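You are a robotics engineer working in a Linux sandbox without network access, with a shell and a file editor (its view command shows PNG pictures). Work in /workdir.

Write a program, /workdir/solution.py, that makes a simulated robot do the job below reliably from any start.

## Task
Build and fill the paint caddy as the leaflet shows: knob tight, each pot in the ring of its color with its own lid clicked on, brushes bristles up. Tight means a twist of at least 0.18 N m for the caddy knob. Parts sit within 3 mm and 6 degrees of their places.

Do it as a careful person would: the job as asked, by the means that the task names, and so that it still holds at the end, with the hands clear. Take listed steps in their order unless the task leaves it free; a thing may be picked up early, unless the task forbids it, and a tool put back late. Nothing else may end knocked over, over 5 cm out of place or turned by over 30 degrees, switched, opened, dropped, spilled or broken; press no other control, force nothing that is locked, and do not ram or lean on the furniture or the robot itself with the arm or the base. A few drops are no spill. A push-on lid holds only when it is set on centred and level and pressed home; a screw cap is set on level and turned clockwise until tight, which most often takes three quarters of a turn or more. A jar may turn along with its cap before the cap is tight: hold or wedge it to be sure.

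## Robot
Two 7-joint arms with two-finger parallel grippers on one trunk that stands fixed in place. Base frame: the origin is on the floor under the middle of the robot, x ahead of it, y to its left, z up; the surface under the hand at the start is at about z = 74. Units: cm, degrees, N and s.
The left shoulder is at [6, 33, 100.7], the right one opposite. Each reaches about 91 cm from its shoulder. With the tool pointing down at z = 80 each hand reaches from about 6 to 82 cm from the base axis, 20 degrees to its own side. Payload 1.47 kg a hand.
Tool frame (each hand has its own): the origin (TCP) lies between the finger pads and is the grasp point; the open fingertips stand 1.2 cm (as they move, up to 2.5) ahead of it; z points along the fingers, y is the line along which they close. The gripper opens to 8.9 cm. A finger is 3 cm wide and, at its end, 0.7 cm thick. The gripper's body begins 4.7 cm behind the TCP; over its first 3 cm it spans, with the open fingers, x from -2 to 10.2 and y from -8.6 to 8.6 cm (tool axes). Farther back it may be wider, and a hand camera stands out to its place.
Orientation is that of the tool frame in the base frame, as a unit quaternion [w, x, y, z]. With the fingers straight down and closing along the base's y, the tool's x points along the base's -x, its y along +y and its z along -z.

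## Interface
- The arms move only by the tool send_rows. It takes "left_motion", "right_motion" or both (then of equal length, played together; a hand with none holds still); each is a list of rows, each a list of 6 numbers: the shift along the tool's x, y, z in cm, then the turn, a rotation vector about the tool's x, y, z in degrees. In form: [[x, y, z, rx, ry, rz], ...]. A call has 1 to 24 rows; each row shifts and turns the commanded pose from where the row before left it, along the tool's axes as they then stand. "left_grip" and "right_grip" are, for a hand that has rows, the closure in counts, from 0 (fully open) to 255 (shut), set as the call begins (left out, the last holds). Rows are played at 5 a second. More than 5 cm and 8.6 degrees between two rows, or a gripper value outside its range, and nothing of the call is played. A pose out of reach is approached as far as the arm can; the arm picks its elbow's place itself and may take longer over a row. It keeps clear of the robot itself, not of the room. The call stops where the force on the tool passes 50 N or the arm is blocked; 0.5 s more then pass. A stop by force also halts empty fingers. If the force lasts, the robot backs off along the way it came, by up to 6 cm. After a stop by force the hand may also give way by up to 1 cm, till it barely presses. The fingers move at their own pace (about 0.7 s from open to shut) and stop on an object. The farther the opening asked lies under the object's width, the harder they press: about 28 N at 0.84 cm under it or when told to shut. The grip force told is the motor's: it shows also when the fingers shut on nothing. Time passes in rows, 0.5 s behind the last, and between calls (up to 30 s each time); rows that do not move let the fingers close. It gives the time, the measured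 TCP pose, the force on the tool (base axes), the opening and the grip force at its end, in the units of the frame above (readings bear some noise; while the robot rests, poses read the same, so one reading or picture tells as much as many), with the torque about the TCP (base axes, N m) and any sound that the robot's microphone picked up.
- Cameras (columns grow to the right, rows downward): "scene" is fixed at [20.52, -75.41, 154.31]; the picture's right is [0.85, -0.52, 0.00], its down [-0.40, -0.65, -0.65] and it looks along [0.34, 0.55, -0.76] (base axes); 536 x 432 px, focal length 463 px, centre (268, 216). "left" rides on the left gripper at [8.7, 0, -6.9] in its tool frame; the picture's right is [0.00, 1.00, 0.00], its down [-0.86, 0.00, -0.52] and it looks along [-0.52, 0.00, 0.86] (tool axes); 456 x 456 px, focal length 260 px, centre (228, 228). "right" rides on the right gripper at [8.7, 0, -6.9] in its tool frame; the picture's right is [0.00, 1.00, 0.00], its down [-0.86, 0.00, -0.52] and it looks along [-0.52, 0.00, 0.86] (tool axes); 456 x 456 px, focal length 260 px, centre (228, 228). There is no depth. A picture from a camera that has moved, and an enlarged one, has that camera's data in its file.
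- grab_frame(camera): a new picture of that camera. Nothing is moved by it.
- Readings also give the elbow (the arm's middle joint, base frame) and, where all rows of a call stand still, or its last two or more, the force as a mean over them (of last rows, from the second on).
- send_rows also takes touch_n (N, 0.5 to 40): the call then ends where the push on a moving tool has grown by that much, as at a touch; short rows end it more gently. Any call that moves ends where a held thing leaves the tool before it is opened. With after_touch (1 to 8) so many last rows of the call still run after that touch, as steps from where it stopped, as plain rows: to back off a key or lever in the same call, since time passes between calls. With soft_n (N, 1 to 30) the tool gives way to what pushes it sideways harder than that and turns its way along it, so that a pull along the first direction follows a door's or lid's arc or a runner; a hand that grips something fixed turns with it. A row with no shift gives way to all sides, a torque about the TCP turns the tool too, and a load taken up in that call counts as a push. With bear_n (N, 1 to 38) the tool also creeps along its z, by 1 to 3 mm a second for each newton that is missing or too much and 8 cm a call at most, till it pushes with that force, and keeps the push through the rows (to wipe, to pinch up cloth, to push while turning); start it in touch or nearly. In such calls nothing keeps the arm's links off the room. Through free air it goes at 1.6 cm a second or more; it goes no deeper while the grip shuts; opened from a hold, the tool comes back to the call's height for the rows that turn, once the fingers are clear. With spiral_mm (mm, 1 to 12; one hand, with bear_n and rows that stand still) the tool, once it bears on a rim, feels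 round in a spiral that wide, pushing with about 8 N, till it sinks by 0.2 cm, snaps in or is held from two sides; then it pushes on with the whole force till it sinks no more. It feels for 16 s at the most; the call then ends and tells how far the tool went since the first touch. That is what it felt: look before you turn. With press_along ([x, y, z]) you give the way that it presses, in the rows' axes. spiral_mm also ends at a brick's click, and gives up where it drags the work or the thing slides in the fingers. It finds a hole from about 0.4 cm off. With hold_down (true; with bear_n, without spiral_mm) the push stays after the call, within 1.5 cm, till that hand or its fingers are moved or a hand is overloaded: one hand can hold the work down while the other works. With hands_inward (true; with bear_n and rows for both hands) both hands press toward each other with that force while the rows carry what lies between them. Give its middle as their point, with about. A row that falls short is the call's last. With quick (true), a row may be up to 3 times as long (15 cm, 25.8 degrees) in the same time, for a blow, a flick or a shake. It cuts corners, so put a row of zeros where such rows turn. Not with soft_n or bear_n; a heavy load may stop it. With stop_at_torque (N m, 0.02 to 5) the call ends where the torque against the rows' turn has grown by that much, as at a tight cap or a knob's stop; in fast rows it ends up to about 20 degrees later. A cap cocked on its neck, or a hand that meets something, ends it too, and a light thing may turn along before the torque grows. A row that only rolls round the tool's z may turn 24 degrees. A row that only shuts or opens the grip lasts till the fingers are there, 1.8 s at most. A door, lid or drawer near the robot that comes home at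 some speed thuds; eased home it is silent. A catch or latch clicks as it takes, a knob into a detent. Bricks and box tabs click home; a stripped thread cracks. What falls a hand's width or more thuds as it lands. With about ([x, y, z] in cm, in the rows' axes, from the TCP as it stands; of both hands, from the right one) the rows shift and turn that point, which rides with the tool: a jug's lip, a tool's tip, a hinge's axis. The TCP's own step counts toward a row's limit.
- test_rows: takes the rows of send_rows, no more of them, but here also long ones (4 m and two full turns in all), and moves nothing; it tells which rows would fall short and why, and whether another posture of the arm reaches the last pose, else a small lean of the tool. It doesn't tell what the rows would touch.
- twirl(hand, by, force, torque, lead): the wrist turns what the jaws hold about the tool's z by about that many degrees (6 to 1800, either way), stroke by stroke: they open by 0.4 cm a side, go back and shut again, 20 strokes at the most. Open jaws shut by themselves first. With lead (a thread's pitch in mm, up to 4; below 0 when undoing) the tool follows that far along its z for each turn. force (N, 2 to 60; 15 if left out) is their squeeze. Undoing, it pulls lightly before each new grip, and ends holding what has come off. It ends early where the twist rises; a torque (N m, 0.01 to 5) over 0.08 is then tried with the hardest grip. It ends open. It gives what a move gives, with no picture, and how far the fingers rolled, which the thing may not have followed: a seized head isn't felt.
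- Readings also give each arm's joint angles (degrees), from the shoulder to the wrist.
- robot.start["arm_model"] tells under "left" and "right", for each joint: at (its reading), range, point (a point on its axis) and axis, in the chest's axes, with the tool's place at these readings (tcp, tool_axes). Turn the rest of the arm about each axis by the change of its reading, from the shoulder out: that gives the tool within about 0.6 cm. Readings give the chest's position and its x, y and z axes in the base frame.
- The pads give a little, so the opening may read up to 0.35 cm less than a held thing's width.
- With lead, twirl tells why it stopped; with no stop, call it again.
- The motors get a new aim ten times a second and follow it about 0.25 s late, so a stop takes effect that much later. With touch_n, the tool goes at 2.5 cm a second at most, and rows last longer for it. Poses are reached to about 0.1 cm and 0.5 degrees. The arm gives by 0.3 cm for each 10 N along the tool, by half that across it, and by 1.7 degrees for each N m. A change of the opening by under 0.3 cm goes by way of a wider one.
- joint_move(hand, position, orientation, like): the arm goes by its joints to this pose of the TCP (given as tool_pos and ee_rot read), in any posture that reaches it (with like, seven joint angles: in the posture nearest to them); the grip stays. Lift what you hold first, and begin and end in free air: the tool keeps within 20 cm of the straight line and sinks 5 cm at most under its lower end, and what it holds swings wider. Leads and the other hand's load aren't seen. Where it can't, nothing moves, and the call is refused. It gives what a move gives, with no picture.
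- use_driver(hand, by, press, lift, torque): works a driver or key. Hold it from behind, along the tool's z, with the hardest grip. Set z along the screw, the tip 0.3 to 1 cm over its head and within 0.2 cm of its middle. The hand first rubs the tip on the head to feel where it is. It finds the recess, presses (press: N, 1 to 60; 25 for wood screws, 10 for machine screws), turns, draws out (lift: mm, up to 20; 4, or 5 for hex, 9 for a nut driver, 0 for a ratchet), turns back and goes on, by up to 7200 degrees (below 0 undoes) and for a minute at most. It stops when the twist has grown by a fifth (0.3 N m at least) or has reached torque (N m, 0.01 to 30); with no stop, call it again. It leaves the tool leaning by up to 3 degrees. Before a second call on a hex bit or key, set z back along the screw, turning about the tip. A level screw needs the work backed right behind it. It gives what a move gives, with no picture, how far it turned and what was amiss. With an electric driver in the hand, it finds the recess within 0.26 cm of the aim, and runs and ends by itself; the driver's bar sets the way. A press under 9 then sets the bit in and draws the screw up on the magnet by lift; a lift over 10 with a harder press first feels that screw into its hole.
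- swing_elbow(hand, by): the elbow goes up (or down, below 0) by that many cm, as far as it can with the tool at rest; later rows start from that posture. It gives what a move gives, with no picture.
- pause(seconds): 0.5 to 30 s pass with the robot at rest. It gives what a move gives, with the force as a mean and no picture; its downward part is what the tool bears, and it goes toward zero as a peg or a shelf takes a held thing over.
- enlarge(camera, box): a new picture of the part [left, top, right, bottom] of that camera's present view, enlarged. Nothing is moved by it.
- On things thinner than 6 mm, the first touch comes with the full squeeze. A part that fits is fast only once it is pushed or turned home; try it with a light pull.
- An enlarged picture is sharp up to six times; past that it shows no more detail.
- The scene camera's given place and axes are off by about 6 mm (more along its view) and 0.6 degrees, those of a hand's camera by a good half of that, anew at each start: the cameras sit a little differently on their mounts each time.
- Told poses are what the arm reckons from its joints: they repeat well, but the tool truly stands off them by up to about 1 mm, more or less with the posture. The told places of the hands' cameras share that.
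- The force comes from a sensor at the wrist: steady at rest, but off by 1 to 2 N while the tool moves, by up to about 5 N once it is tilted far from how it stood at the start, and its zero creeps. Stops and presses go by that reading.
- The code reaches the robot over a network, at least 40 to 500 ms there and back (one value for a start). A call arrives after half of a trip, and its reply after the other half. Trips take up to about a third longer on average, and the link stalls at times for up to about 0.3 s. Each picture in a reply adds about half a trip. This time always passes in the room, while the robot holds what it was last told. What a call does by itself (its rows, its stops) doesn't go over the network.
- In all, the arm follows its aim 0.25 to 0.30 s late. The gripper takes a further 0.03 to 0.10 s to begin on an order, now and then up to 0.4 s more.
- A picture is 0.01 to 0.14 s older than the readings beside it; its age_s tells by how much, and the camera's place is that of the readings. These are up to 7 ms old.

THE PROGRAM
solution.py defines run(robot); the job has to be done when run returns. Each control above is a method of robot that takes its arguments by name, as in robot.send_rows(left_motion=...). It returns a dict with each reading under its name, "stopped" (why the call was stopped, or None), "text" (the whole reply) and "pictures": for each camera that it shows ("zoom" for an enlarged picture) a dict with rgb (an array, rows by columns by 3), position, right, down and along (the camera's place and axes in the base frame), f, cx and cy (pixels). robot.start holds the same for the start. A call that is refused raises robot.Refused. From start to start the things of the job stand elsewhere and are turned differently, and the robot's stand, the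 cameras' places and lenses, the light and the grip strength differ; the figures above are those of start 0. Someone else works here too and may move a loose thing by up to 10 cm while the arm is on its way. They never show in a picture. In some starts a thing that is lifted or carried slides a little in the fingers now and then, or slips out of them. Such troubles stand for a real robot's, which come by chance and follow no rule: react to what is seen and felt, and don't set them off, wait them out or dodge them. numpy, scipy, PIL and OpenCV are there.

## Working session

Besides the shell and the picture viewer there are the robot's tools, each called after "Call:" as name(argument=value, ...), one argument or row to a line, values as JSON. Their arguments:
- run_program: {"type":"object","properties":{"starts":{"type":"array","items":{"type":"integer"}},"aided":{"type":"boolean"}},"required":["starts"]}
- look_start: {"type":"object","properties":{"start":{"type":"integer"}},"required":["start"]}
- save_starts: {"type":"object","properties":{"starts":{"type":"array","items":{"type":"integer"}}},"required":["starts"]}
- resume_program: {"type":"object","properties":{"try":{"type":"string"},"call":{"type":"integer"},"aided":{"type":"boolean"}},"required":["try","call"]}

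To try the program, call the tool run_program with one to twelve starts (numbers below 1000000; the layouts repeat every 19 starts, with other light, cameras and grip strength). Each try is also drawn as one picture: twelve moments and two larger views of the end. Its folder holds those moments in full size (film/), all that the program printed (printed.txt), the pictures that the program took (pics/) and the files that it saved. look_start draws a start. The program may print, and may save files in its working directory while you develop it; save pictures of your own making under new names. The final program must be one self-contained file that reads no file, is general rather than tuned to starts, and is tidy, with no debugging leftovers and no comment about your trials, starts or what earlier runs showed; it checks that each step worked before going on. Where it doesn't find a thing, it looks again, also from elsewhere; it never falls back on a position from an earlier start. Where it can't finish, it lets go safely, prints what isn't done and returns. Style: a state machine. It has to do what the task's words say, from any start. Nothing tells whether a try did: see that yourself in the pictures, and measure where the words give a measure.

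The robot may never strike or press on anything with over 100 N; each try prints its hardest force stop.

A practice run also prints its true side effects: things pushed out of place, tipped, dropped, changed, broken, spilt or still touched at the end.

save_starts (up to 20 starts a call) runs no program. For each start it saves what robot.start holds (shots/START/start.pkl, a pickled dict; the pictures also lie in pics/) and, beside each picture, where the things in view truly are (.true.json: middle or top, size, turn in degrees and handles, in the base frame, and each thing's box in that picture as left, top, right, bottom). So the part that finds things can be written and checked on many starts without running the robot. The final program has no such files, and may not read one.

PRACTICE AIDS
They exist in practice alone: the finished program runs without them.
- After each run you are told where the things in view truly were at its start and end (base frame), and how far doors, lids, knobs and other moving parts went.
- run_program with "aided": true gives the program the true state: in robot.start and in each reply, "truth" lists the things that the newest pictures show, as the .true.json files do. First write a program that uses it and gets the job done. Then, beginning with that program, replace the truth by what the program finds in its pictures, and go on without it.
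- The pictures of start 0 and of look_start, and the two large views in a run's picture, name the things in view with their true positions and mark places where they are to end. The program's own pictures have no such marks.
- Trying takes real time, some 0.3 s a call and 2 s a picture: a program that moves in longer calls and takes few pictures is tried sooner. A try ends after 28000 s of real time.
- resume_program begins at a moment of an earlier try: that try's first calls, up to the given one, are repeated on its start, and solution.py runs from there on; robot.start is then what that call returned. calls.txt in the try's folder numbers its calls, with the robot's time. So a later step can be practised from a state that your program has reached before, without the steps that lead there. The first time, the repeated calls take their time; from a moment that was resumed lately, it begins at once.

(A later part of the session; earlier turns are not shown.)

```bash
cd /workdir; wc -l src/*; cat dev/build.sh; cat src/g_job.py
```

```text
   333 src/a_geometry.py
   231 src/b_vision.py
   433 src/c_find.py
   148 src/d_bench.py
   401 src/e_plan.py
   151 src/f_hand.py
   577 src/g_job.py
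  2274 total
#!/bin/sh
cd /workdir && cat src/[a-y]_*.py "$@" > solution.py && python3 -c "import ast;ast.parse(open('solution.py').read())" && wc -l solution.py


# ------------------------------------------------------------------------------------- the job

class State(Enum):
    SURVEY = auto()         # look over the table
    CALIBRATE = auto()      # find how the hand cameras sit, then the parts
    CHOOSE = auto()         # plan the leaflet's next step
    SEARCH = auto()         # look for a part whose place is not known
    FIND_BASE = auto()      # look for the base after it was moved
    APPROACH = auto()       # go over the part and see that it is still there
    RAKE = auto()           # draw a part out of a spot where it cannot be gripped
    GRASP = auto()
    UNSCREW = auto()        # take off a knob that did not go on properly
    LIFT = auto()           # raise the part and see how it is held
    OFFER = auto()          # hold out a part that was on its head to the other hand
    TAKE_OVER = auto()
    CARRY = auto()
    ALIGN = auto()          # measure the held part and its seat, and line them up
    INSERT = auto()
    TIGHTEN = auto()
    RELEASE = auto()
    CHECK = auto()          # see that the part sits in its place
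    PRESS = auto()          # push home a lid that did not click
    INSPECT = auto()        # look at the finished caddy from three sides
    RECOVER = auto()        # free the hand after a step that did not work
    FINISH = auto()


# x, y and yaw of the left hand as it looks over the table; the right hand's are mirrored
STATIONS = ((45, 31, 0), (68, 31, 0), (56, 9, 0))
MORE_STATIONS = ((36, 14, 0), (52, 46, 0), (66, 16, -35), (62, 40, 40))
TILES = [np.array([x, y, TABLE]) for x in (42, 66) for y in (-42, -16, 10, 36)]
HIGH = 21.0                             # a height over the table that clears the caddy and the brushes
KNOB_TURNS = ((1800, 0.25), (900, 0.25), (900, 0.25), (900, 0.2))       # angles and torques (N m) to try
NUDGES = (0.0, 0.0, 0.18, -0.18)        # how far a part is set off its seat at each try
MOST_SETBACKS, MOST_SETBACKS_A_PART, MOST_ATTEMPTS, MOST_STEPS = 30, 8, 24, 900


class Job:
    def __init__(self, robot):
        self.robot, self.bench = robot, Bench()
        self.hands = [Hand(robot, "left"), Hand(robot, "right")]
        self.survey_views = {hand: [] for hand in self.hands}
        self.hand, self.plan, self.part, self.holding = self.hands[0], None, None, False
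        self.jolted = False             # the held part has just met something
        self.retries = self.setbacks = self.inspections = 0
        self.faults = []

    def run(self, state=State.SURVEY):
        for _ in range(MOST_STEPS):
            try:
                state = getattr(self, state.name.lower())()
            except (Trouble, self.robot.Refused) as trouble:
                state = self.setback(trouble)
            if state is State.FINISH:
                break
        self.finish()

    def retry(self, state, trouble):
        """Goes back to a state, unless that has been done too often in a row."""
        self.retries += 1
        if self.retries >= len(NUDGES):
            raise Trouble(trouble)
        return state

    def setback(self, trouble):
        print(f"Trouble: {trouble}")
        self.setbacks, self.retries = self.setbacks + 1, 0
        if self.part:
            self.part.setbacks += (self.hand.tool,)
        if self.setbacks > MOST_SETBACKS or self.part and len(self.part.setbacks) > MOST_SETBACKS_A_PART:
            self.faults.append(str(trouble))
            return State.FINISH
        return State.FIND_BASE if isinstance(trouble, BaseMoved) else State.RECOVER

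    # ---- moving

    def load(self):
        """Points on the held part, in the tool's frame."""
        if self.holding and self.hand is self.plan.hand:
            return apply(inverse(self.plan.grasp), self.part.shape.skin)
        return np.zeros((0, 3))

    def at_level(self, tool, level, opening):
        """The pose, raised or lowered till the lowest point of the hand and its load is at level."""
        lowest = apply(tool, np.vstack([gripper_skin(round(opening, 1)), self.load()]))[:, 2].min()
        return self.hand.drawn_in(shifted(tool, Z * (level - lowest)))

    def rise_to(self, level):
        goal = self.at_level(self.hand.tool, level, self.hand.opening)
        if goal[2, 3] > self.hand.tool[2, 3]:
            self.hand.move(goal)

    def travel(self, goal, opening=None):
        """Takes the hand, with the part that it holds, to goal by a way that is clear."""
        hand = self.hand
        hand.raise_elbow()
        legs = hand.route(hand.tool, goal, max(opening or 0, hand.opening), self.bench.obstacles(), self.load())
        if legs is None:
            raise Trouble(f"the {hand.name} hand has no clear way")
        up, over, down = legs
        hand.move(*up, up[-1], *over, over[-1], *down, opening=opening)
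        hand.raise_elbow()

    def other(self, hand):
        return next(other for other in self.hands if other is not hand)

    def park(self, hand):
        self.hand = hand
        hand.swing_out()
        if not hand.is_at(hand.home, 3, 15):
            self.travel(hand.home)
        if hand.elbow_swing > 35 or hand.wrist_flipped:
            hand.unwind(hand.home)

    def take_turn(self, hand):
        """Gets the other hand out of this one's way."""
        self.park(self.other(hand))
        self.hand = hand
        if hand.elbow_swing > 50 or hand.wrist_flipped:
            self.park(hand)

    def views_round(self, centre, radius, aside=0.0):
        """Goes to three sides of a point, and yields a picture from each. aside makes them more slanting."""
        hand = self.hand
        for roll, lean in ((-110, 0), (0, 20), (110, 0)):
            axes = attitude(bearing(centre - hand.shoulder) + roll * hand.side, lean)
            for level in TABLE + HIGH + np.arange(0, 13, 4):
                goal = self.at_level(pose(centre + axes @ (aside, 0, -6), axes), level, hand.opening)
                body = np.vstack([hand.body(goal, FULL_OPENING), apply(goal, self.load())])
                if hand.strain(goal) < np.inf and clearance(body, self.bench.obstacles(), 2) > 1.5:
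                    self.travel(goal, None if self.holding else FULL_OPENING)
                    yield hand.look(centre + np.vstack([circle(0, radius), circle(3, radius)]))
                    break

    def grip(self):
        """The tool's pose that grips the part where it is now, as nearly as can be in the planned way."""
        frames = [self.part.pose @ turn for turn in self.part.shape.symmetries]
        return min(frames, key=lambda frame: angle_between(frame, self.plan.start)) @ self.plan.grasp

    def tool_at(self, height):
        """The tool's pose that has the held part over its target, its underside at this height."""
        target = self.plan.target
        up = target[:3, 2] if self.plan.carrier else Z
        return shifted(target, up * (height - self.plan.seat)) @ self.plan.grasp

    # ---- measuring

    def holds(self):
        return self.plan.hand.opening > 0.5 * self.part.width

    def sight(self, view, span):
        """Measures where the part is, within span of where it was. It is lost if it is not there."""
        part = self.part
        turn = 12 if part.fallen else 9 * bool(part.shape.period)
        sway = 1.0 * (part.fallen or part.kind is BRUSHES)
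        pivot = pose(apply(part.pose, Z * (part.shape.height / 2 if part.fallen else part.kind.high)))
        match = locate(view, part.shape, part.pose, (span, span, 0, 0, 0, turn), (0.5, 0.5, 0.07, sway, sway, turn / 3),
                       pivot, self.bench.obstacles(part))
        if match.support < 0.5 or match.seen < 0.3:
            part.lose(part.pose, part.fallen)
        elif part.fallen:
            self.bench.settle(part, match.pose)
        else:
            part.put(standing(*apply(match.pose, Z * part.kind.high)[:2], yaw_of(match.pose), part.pose[2, 3]))
        if part.carrier is self.bench.rack:
            self.bench.holes = [part.place if apart(hole, part.place) < 2.5 else hole for hole in self.bench.holes]
        return part.place is not None

    def measure_base(self, view=None):
        base = self.bench.base
        view, others = view or self.hand.look(base.bounds()), self.bench.obstacles(base)
        if self.holding:
            others.append((self.part.shape, view.tool @ inverse(self.plan.grasp)))
        spans, play = (0.8, 0.8, 0, 0, 0, 3), (0.5, 0.5, 0.07, 0.1, 0.1, 2)
        match = locate(view, BASE, on_table(base.pose), spans, play, others=others)
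        if match.support < 0.5:
            raise BaseMoved("the base is not where it was")
        base.place = match.pose

    def measure_hold(self, first=False):
        """Measures how the held part lies between the fingers, and tells whether it was seen.

        One picture tells little about depth, so a slide or a swing is believed only if it fits clearly better.
        """
        shape, kind, others = self.part.shape, self.part.kind, self.bench.obstacles()
        view = self.hand.look(Thing(shape, self.hand.tool @ inverse(self.plan.grasp)).bounds(0.7))
        frame = view.tool @ inverse(self.plan.grasp)
        pivot = pose(apply(view.tool, Z * (fingertip(self.part.width) - 0.7)), attitude(bearing(view.tool[:3, 1]) + 90))
        slender, jolted, self.jolted = kind is BRUSHES, self.jolted, False
        aside, sway = (0.1, 1.0 * first) if slender else (0.3, 0.0)
        spans, play = (0, 0, 0.4, 0, 0, 0), (aside, 0.1, 0.3, 0.3, sway, 0)
        options = [(0.0, locate(view, shape, frame, spans, play, pivot, others))]
        if not first:
            options.append((-0.03, support([view], shape, frame, others)))
        for doubt, shift, swing in ((0.05, 1.6, 0), (0.07, 0.6, 9), (0.1, 1.6, 40)):
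            if max(match.support for _, match in options) < 0.85:
                spans, play = (shift, 0, shift, 0, swing, 0), (0.3, 0.1, 0.3, 0.3, 3 * bool(swing), 0)
                doubt = (doubt + 0.03 * slender) * (0.4 if jolted else 1)
                options.append((doubt, locate(view, shape, frame, spans, play, pivot, others)))
        match = likeliest(options)
        if match.support > 0.45:
            self.plan.grasp = inverse(match.pose) @ view.tool
        return match.support > 0.45

    def seat_match(self, view, part):
        """A part on the base laid over a picture, with its pose given in the frame of its seat."""
        pivot, others = part.pose @ pose(Z * part.shape.height / 2), self.bench.obstacles(part)
        turn = 2 * bool(part.shape.period)
        down, raised = (locate(view, part.shape, part.pose, (0.2, 0.2, rise, 0, 0, 0), (*play, turn), pivot, others)
                        for rise, play in ((0, (0.1, 0.1, 0.05, 0.5, 0.5)), (0.9, (0.05, 0.05, 0.5, 2, 2))))
        match = likeliest([(0.0, down), (0.15 if part.kind is BRUSHES else 0.05, raised)])
        return replace(match, pose=inverse(part.pose) @ match.pose)

    # ---- states: finding things

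    def survey(self):
        for self.hand in self.hands:
            self.hand.rise(self.hand.home[2, 3] - self.hand.tool[2, 3])
            self.hand.unwind(self.hand.home)
        for stations in (STATIONS, MORE_STATIONS):
            for self.hand, views in self.survey_views.items():
                for x, y, yaw in stations:
                    position = x, BENCH[:, 1].mean() + y * self.hand.side, 109
                    self.hand.move(pose(position, attitude(yaw * self.hand.side, 20)))
                    views += self.hand.scan()
                self.hand.move(self.hand.home)
            views = [view for views in self.survey_views.values() for view in views]
            found = best_of(find_base, views), best_of(find_rack, views)
            if all(found):
                self.bench.base.place, self.bench.rack.place = (on_table(match.pose) for match in found)
                self.bench.leaflet.place = find_leaflet(views, self.bench.base.pose)
                return State.CALIBRATE
        self.faults.append("the base or the brush rack is not found")
        return State.FINISH

    def calibrate(self):
        base = self.bench.base
        for hand in self.hands:
            if not hand.calibrated:
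                self.take_turn(hand)
                error = mount_error_from(list(self.views_round(base.pose[:3, 3], BASE.radius + 1.5)), base.pose)
                if error is None:
                    raise BaseMoved(f"the {hand.name} camera does not see the base where it was")
                hand.mount_error = error
                self.measure_base()
                hand.calibrated = True
            for view in self.survey_views[hand]:
                view.remount(hand.mount_error)
        self.bench.note([view for views in self.survey_views.values() for view in views])
        return State.CHOOSE

    def search(self):
        part, bench = self.part, self.bench
        near = bench.base.pose[:3, 3] if part.last_seen is None else part.last_seen
        part.fallen = part.fallen or part.attempts > 4
        for centre in [near, *sorted(TILES, key=lambda tile: np.linalg.norm(tile - near))]:
            self.take_turn(min(self.hands, key=lambda h: np.linalg.norm(h.shoulder - centre) - 8 * (h is self.hand)))
            views = []
            for view in self.views_round(centre, 16):
                views.append(view)
                bench.note([view])
                if part.place is not None:
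                    return State.CHOOSE
            if part.kind is BRUSHES:
                bench.follow_rack(views)
            frame = bench.trace(part, views, centre, 16)
            if frame is not None:
                middle = apply(frame, part.shape.middle)
                views += self.views_round(middle - 1.5 * Z, part.shape.size + 3, 8.0)
                frame = bench.trace(part, views, middle, 3, [frame])
            if frame is not None:
                bench.settle(part, frame)
                return State.CHOOSE
        self.faults.append(f"the {part} is not found")
        return State.FINISH

    def find_base(self):
        base = self.bench.base
        self.rise_to(TABLE + HIGH)
        for centre in [base.pose[:3, 3], *sorted(TILES, key=lambda tile: apart(pose(tile), base.pose))[:3]]:
            for view in self.views_round(centre, BASE.radius + 11):
                match = find_base(view, self.bench.seated())
                if match:
                    base.place = on_table(match.pose)
                    return State.CARRY if self.holding else State.CHOOSE
        raise Trouble("the base is not found")

    # ---- states: moving a part

    def choose(self):
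        bench, missing = self.bench, self.bench.missing()
        if bench.base.place is None:
            return State.SURVEY
        if not all(hand.calibrated for hand in self.hands):
            return State.CALIBRATE
        if not missing:
            return State.INSPECT
        self.part = next((part for part in missing if part.place is None), missing[0])
        state = State.SEARCH
        if self.part.place is not None:
            state, self.plan = self.next_move([part for part in missing if part.kind is self.part.kind])
            self.part = self.plan.part
        self.part.attempts += 1
        if self.part.attempts > MOST_ATTEMPTS:
            self.faults.append(f"the {self.part} cannot be got into its place")
            return State.FINISH
        return state

    def next_move(self, parts):
        """The state that begins a move of one of these parts, or makes way for one, and the plan for it."""
        plan = next_plan(self.bench, self.hands, parts) or clearing_plan(self.bench, self.hands, self.part)
        if plan:
            return State.APPROACH, plan
        plan = Planner(self.bench, self.hands, self.part).raking()
        if plan:
            return State.RAKE, plan
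        self.part.lose(self.part.pose, self.part.fallen)
        raise Trouble(f"no hand can get at the {self.part}")

    def rake(self):
        hand, plan = self.plan.hand, self.plan
        on_top, way = plan.start @ plan.grasp, plan.place[:3, 3] - plan.start[:3, 3]
        self.take_turn(hand)
        self.travel(shifted(on_top, Z * 1.5), 0.0)
        self.part.lose(plan.place)
        if hand.feel([shifted(on_top, Z * gap) for gap in np.arange(1.4, -0.9, -0.12)], 3):
            hand.feel([shifted(hand.tool, share * way - 0.2 * Z) for share in np.linspace(0, 1, 20)], 14)
        self.rise_to(TABLE + HIGH)
        return State.CHOOSE

    def approach(self):
        part, planned = self.part, self.plan.start @ self.plan.grasp
        self.take_turn(self.plan.hand)
        self.travel(self.at_level(planned, max(part.top, TABLE + CRUISE) + 1.5, part.gape), part.gape)
        view = self.hand.look()
        self.bench.note([view])
        if self.sight(view, 2.0):
            room = clearance(self.hand.body(self.grip(), part.gape), self.bench.obstacles(part), 1)
            if room > 0.1 and close(self.grip(), planned, 1, 12):
                return State.GRASP
        return self.retry(State.CHOOSE, f"the {part} is not where it was seen")

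    def grasp(self):
        hand, part = self.hand, self.part
        hand.move(self.at_level(self.grip(), part.top + 1.2, hand.opening))
        if not self.sight(hand.look(part.bounds(1.5)), 0.8):
            return State.CHOOSE
        grip, opening = self.grip(), hand.opening
        on_stud = part.kind is KNOBS and apart(part.pose, self.bench.base.pose) < 0.5 and part.top > TABLE + STUD_TOP
        hand.move(self.at_level(grip, part.top + 1.2, opening))
        part.lose(part.pose, part.fallen)
        if not hand.reach(shifted(grip, Z * min(hand.tool[2, 3] - grip[2, 3], 3.0)), grip):
            raise Trouble(f"the fingers met something on their way down to the {part}")
        hand.set_jaws(0)
        if abs(hand.opening - part.width) > 0.4:
            hand.set_jaws(opening)
            raise Trouble(f"the fingers did not close on the {part}")
        self.holding, self.retries = True, 0
        return State.UNSCREW if on_stud else State.LIFT

    def unscrew(self):
        for _ in range(3):
            self.hand.twirl(-1800)
            if self.hand.opening < KNOBS.width + 0.1:
                self.hand.rise(2.5)
                self.hand.untwist()
                return State.LIFT
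        self.holding = False
        self.hand.untwist()
        raise Trouble("the knob does not come off")

    def lift(self):
        lowest = apply(self.hand.tool, self.load())[:, 2].min()
        self.rise_to(max(lowest + 2.5, TABLE + (CRUISE if self.part.kind is BRUSHES else 0)))
        if not self.holds():
            raise Trouble(f"the {self.part} has slipped out")
        self.measure_hold(first=True)
        return State.OFFER if self.plan.place is None else State.CARRY

    def meeting(self):
        cost, giving, taking = Planner(self.bench, self.hands, self.part).meeting(self.plan.hand, self.plan.grasp)
        if cost == np.inf:
            raise Trouble(f"the {self.part} cannot be handed over as it is held")
        return giving, taking

    def offer(self):
        self.travel(hanging(self.meeting()[0]))
        if not self.holds() or not self.measure_hold():
            raise Trouble(f"the {self.part} is not seen in the hand")
        giving = self.meeting()[0]
        self.hand.swing_in(giving)
        self.hand.move(giving)
        return State.TAKE_OVER

    def take_over(self):
        part, giver, taking = self.part, self.hand, self.meeting()[1]
        taker = self.hand = self.other(giver)
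        gape = part.kind.width + 2 * WIDE_GAP
        self.travel(hanging(taking), gape)
        taker.swing_in(taking)
        if not taker.reach(taking @ pose(-Z * 3.5), taking):
            raise Trouble(f"the fingers met something on their way to the {part}")
        taker.set_jaws(0)
        if abs(taker.opening - part.kind.width) > 0.4:
            taker.set_jaws(gape)
            raise Trouble(f"the fingers did not close on the {part}")
        giver.set_jaws(part.gape + 1)
        part.on_head = False
        self.plan = Plan(0.0, part, taker, plain_grasp(part.kind), None, self.bench.seats(part)[0], self.bench.base)
        self.park(giver)
        self.hand = taker
        taker.swing_out()
        return State.LIFT

    def carry(self):
        if self.plan.final:
            _, seat = Planner(self.bench, self.hands, self.part).on_base(self.hand, self.plan.grasp)
            if seat is None:
                raise Trouble(f"the {self.part} cannot be put in as it is held")
            self.plan.place = seat
        self.travel(self.tool_at(self.plan.gates[0] + 2.5))
        return State.ALIGN

    def align(self):
        hand, plan = self.hand, self.plan
        for gap in (2.5, 0.9) if plan.carrier else (2.5,):
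            if not hand.is_at(self.tool_at(plan.gates[0] + gap), 0.5, 2):
                hand.move(self.tool_at(plan.gates[0] + gap))
            before = plan.grasp
            if not self.holds() or not self.measure_hold() and plan.final:
                raise Trouble(f"the {self.part} is not seen in the hand")
            if not close(before, plan.grasp, 0.5, 5):
                return self.retry(State.CARRY, f"the {self.part} keeps sliding in the fingers")
            if plan.final:
                self.measure_base()
        if plan.final and self.part.kind is KNOBS:
            slip = inverse(plain_grasp(KNOBS)) @ plan.grasp
            if np.hypot(*slip[:2, 3]) > 0.2 or abs(slip[2, 3]) > 0.5 or tilt_of(slip) > 3:
                raise Trouble("the knob sits askew in the fingers")
        return State.INSERT

    def insert(self):
        hand, plan, kind = self.hand, self.plan, self.part.kind
        snaps, screws = plan.final and kind is LIDS, plan.final and kind is KNOBS
        end = release_height(kind, plan.grasp) if plan.final else plan.seat
        bottom = end if end > plan.seat else plan.seat - (0.6 if snaps or not plan.carrier else 0.3)
        heights = [plan.gates[0] + 0.9]
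        while heights[-1] > bottom:
            near = any(-0.5 < heights[-1] - level < 0.75 for level in (*plan.gates, plan.seat))
            heights.append(max(heights[-1] - (0.12 if near else 0.45), bottom))
        nudge = NUDGES[self.retries] * heading(bearing(hand.tool[:3, 1]) + 90)
        way = [shifted(self.tool_at(height), nudge) for height in heights]
        hand.move(way[0])
        hand.heard = ""
        hand.feel(way[1:], 11 if snaps else 6 if kind.gates[0] == STUD_TOP and plan.final else 4)
        if not self.holds():
            raise Trouble(f"the {self.part} has slipped out")
        leeway = 0.3 if snaps else 0.55 if plan.carrier else 1.2
        enough = STUD_TOP + 0.1 * (self.retries - 1) if screws else end + leeway
        if hand.tool[2, 3] < self.tool_at(enough)[2, 3] or snaps and "snap" in hand.heard:
            self.part.fast = snaps and "snap" in hand.heard
            return State.TIGHTEN if screws else State.RELEASE
        self.jolted = True
        self.rise_to(TABLE + plan.gates[0] + 2.5)
        return self.retry(State.ALIGN, f"the {self.part} does not go into its place")

    def tighten(self):
        stopped = next(filter(None, (self.hand.twirl(by, torque=torque) for by, torque in KNOB_TURNS)), "")
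        self.holding, self.part.fast = False, "torque asked" in stopped
        self.hand.untwist()
        if not self.part.fast:
            self.part.lose(self.plan.target)
            raise Trouble("the knob does not get tight")
        return State.RELEASE

    def release(self):
        hand, part = self.hand, self.part
        if hand.opening < part.width + NARROW_GAP:
            hand.set_jaws(part.width + NARROW_GAP)
        part.place, part.carrier, part.fallen = self.plan.place, self.plan.carrier, tilt_of(self.plan.target) > 45
        self.holding, self.retries = False, 0
        self.rise_to(max(part.top, TABLE + self.plan.gates[0]) + 2.0)
        if self.plan.carrier is None and (part.fallen or part.setbacks):
            part.lose(part.pose)
        return State.CHECK if self.plan.final else State.CHOOSE

    # ---- states: making sure

    def check(self):
        part = self.part
        try:
            self.measure_base()
        except BaseMoved:
            part.lose(part.pose)
            raise
        view = self.hand.look(part.bounds(1.0))
        match = self.seat_match(view, part)
        seen = match.support > 0.4
        if part.kind is BRUSHES:
            seen = seen and bristles_up(view, part.pose @ match.pose, self.bench.obstacles(part))
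        if part.kind is LIDS and not part.fast:
            if seen and LIDS.is_home(shifted(match.pose, -Z * match.pose[2, 3]), 1.5):
                return State.PRESS
        elif seen and part.kind.is_home(match.pose):
            return State.CHOOSE
        part.lose(part.pose)
        raise Trouble(f"the {part} is not seen in its place")

    def press(self):
        hand, part = self.hand, self.part
        hand.set_jaws(0)
        on_lid = pressing(apply(part.pose, Z * LID.height), hand.tool[:3, :3])
        hand.move(shifted(on_lid, Z * 1.8))
        part.fast = hand.feel([shifted(on_lid, Z * gap) for gap in np.arange(1.7, -1.5, -0.12)], 25)
        hand.move(shifted(on_lid, Z * 2.5), opening=part.gape)
        return self.retry(State.CHECK, f"the {part} cannot be pressed home")

    def inspect(self):
        self.part, self.inspections = None, self.inspections + 1
        verdicts = {part: [] for part in self.bench.seated() if part.kind in (KNOBS, LIDS, BRUSHES)}
        for view in self.views_round(self.bench.base.pose[:3, 3], BASE.radius + 1.5):
            self.measure_base(view)
            for part, verdict in verdicts.items():
                match = self.seat_match(view, part)
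                if match.seen > 0.25:
                    verdict.append(match.support > 0.45 and part.kind.is_home(match.pose, 1.5))
        amiss = [part for part, verdict in verdicts.items()
                 if verdict and not any(verdict) or not (part.fast or part.kind is BRUSHES)]
        for part in amiss:
            part.lose(part.pose)
        return State.CHOOSE if amiss and self.inspections < 3 else State.FINISH

    def recover(self):
        if self.holding and self.hand is not self.plan.hand:
            self.park(self.hand)
            self.hand = self.plan.hand
        hand, part = self.hand, self.part
        hand.send([hand.STILL] * 3)
        last_held = self.holding and hand.tool @ inverse(self.plan.grasp)
        hand.swing_out()
        if self.holding and self.holds():
            plan = Planner(self.bench, self.hands, part).set_aside(hand, self.plan.grasp)
            if plan is None:
                raise Trouble(f"there is no place to put the {part} down")
            self.plan = plan
            return State.CARRY
        if self.holding:
            self.holding = False
            part.lose(last_held)
        self.rise_to(TABLE + HIGH)
        return State.CHOOSE

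    def let_go(self):
        """Sets a part that is still held straight down."""
        if self.holding:
            hand = self.hand = self.plan.hand
            hand.swing_out()
            hand.feel([shifted(hand.tool, -Z * depth) for depth in np.arange(0.3, hand.tool[2, 3] - TABLE, 0.3)], 5)
            hand.set_jaws(self.part.gape)
            self.holding = False
            self.rise_to(TABLE + HIGH)

    def finish(self):
        for step in (self.let_go, partial(self.park, self.hand), partial(self.park, self.other(self.hand))):
            try:
                step()
            except (Trouble, self.robot.Refused) as trouble:
                self.faults.append(str(trouble))
        if self.bench.missing():
            self.faults.append("not in place: " + ", ".join(map(str, self.bench.missing())))
        print("Not done: " + "; ".join(self.faults) if self.faults else "The caddy is built and filled.")


def run(robot):
    Job(robot).run()
```

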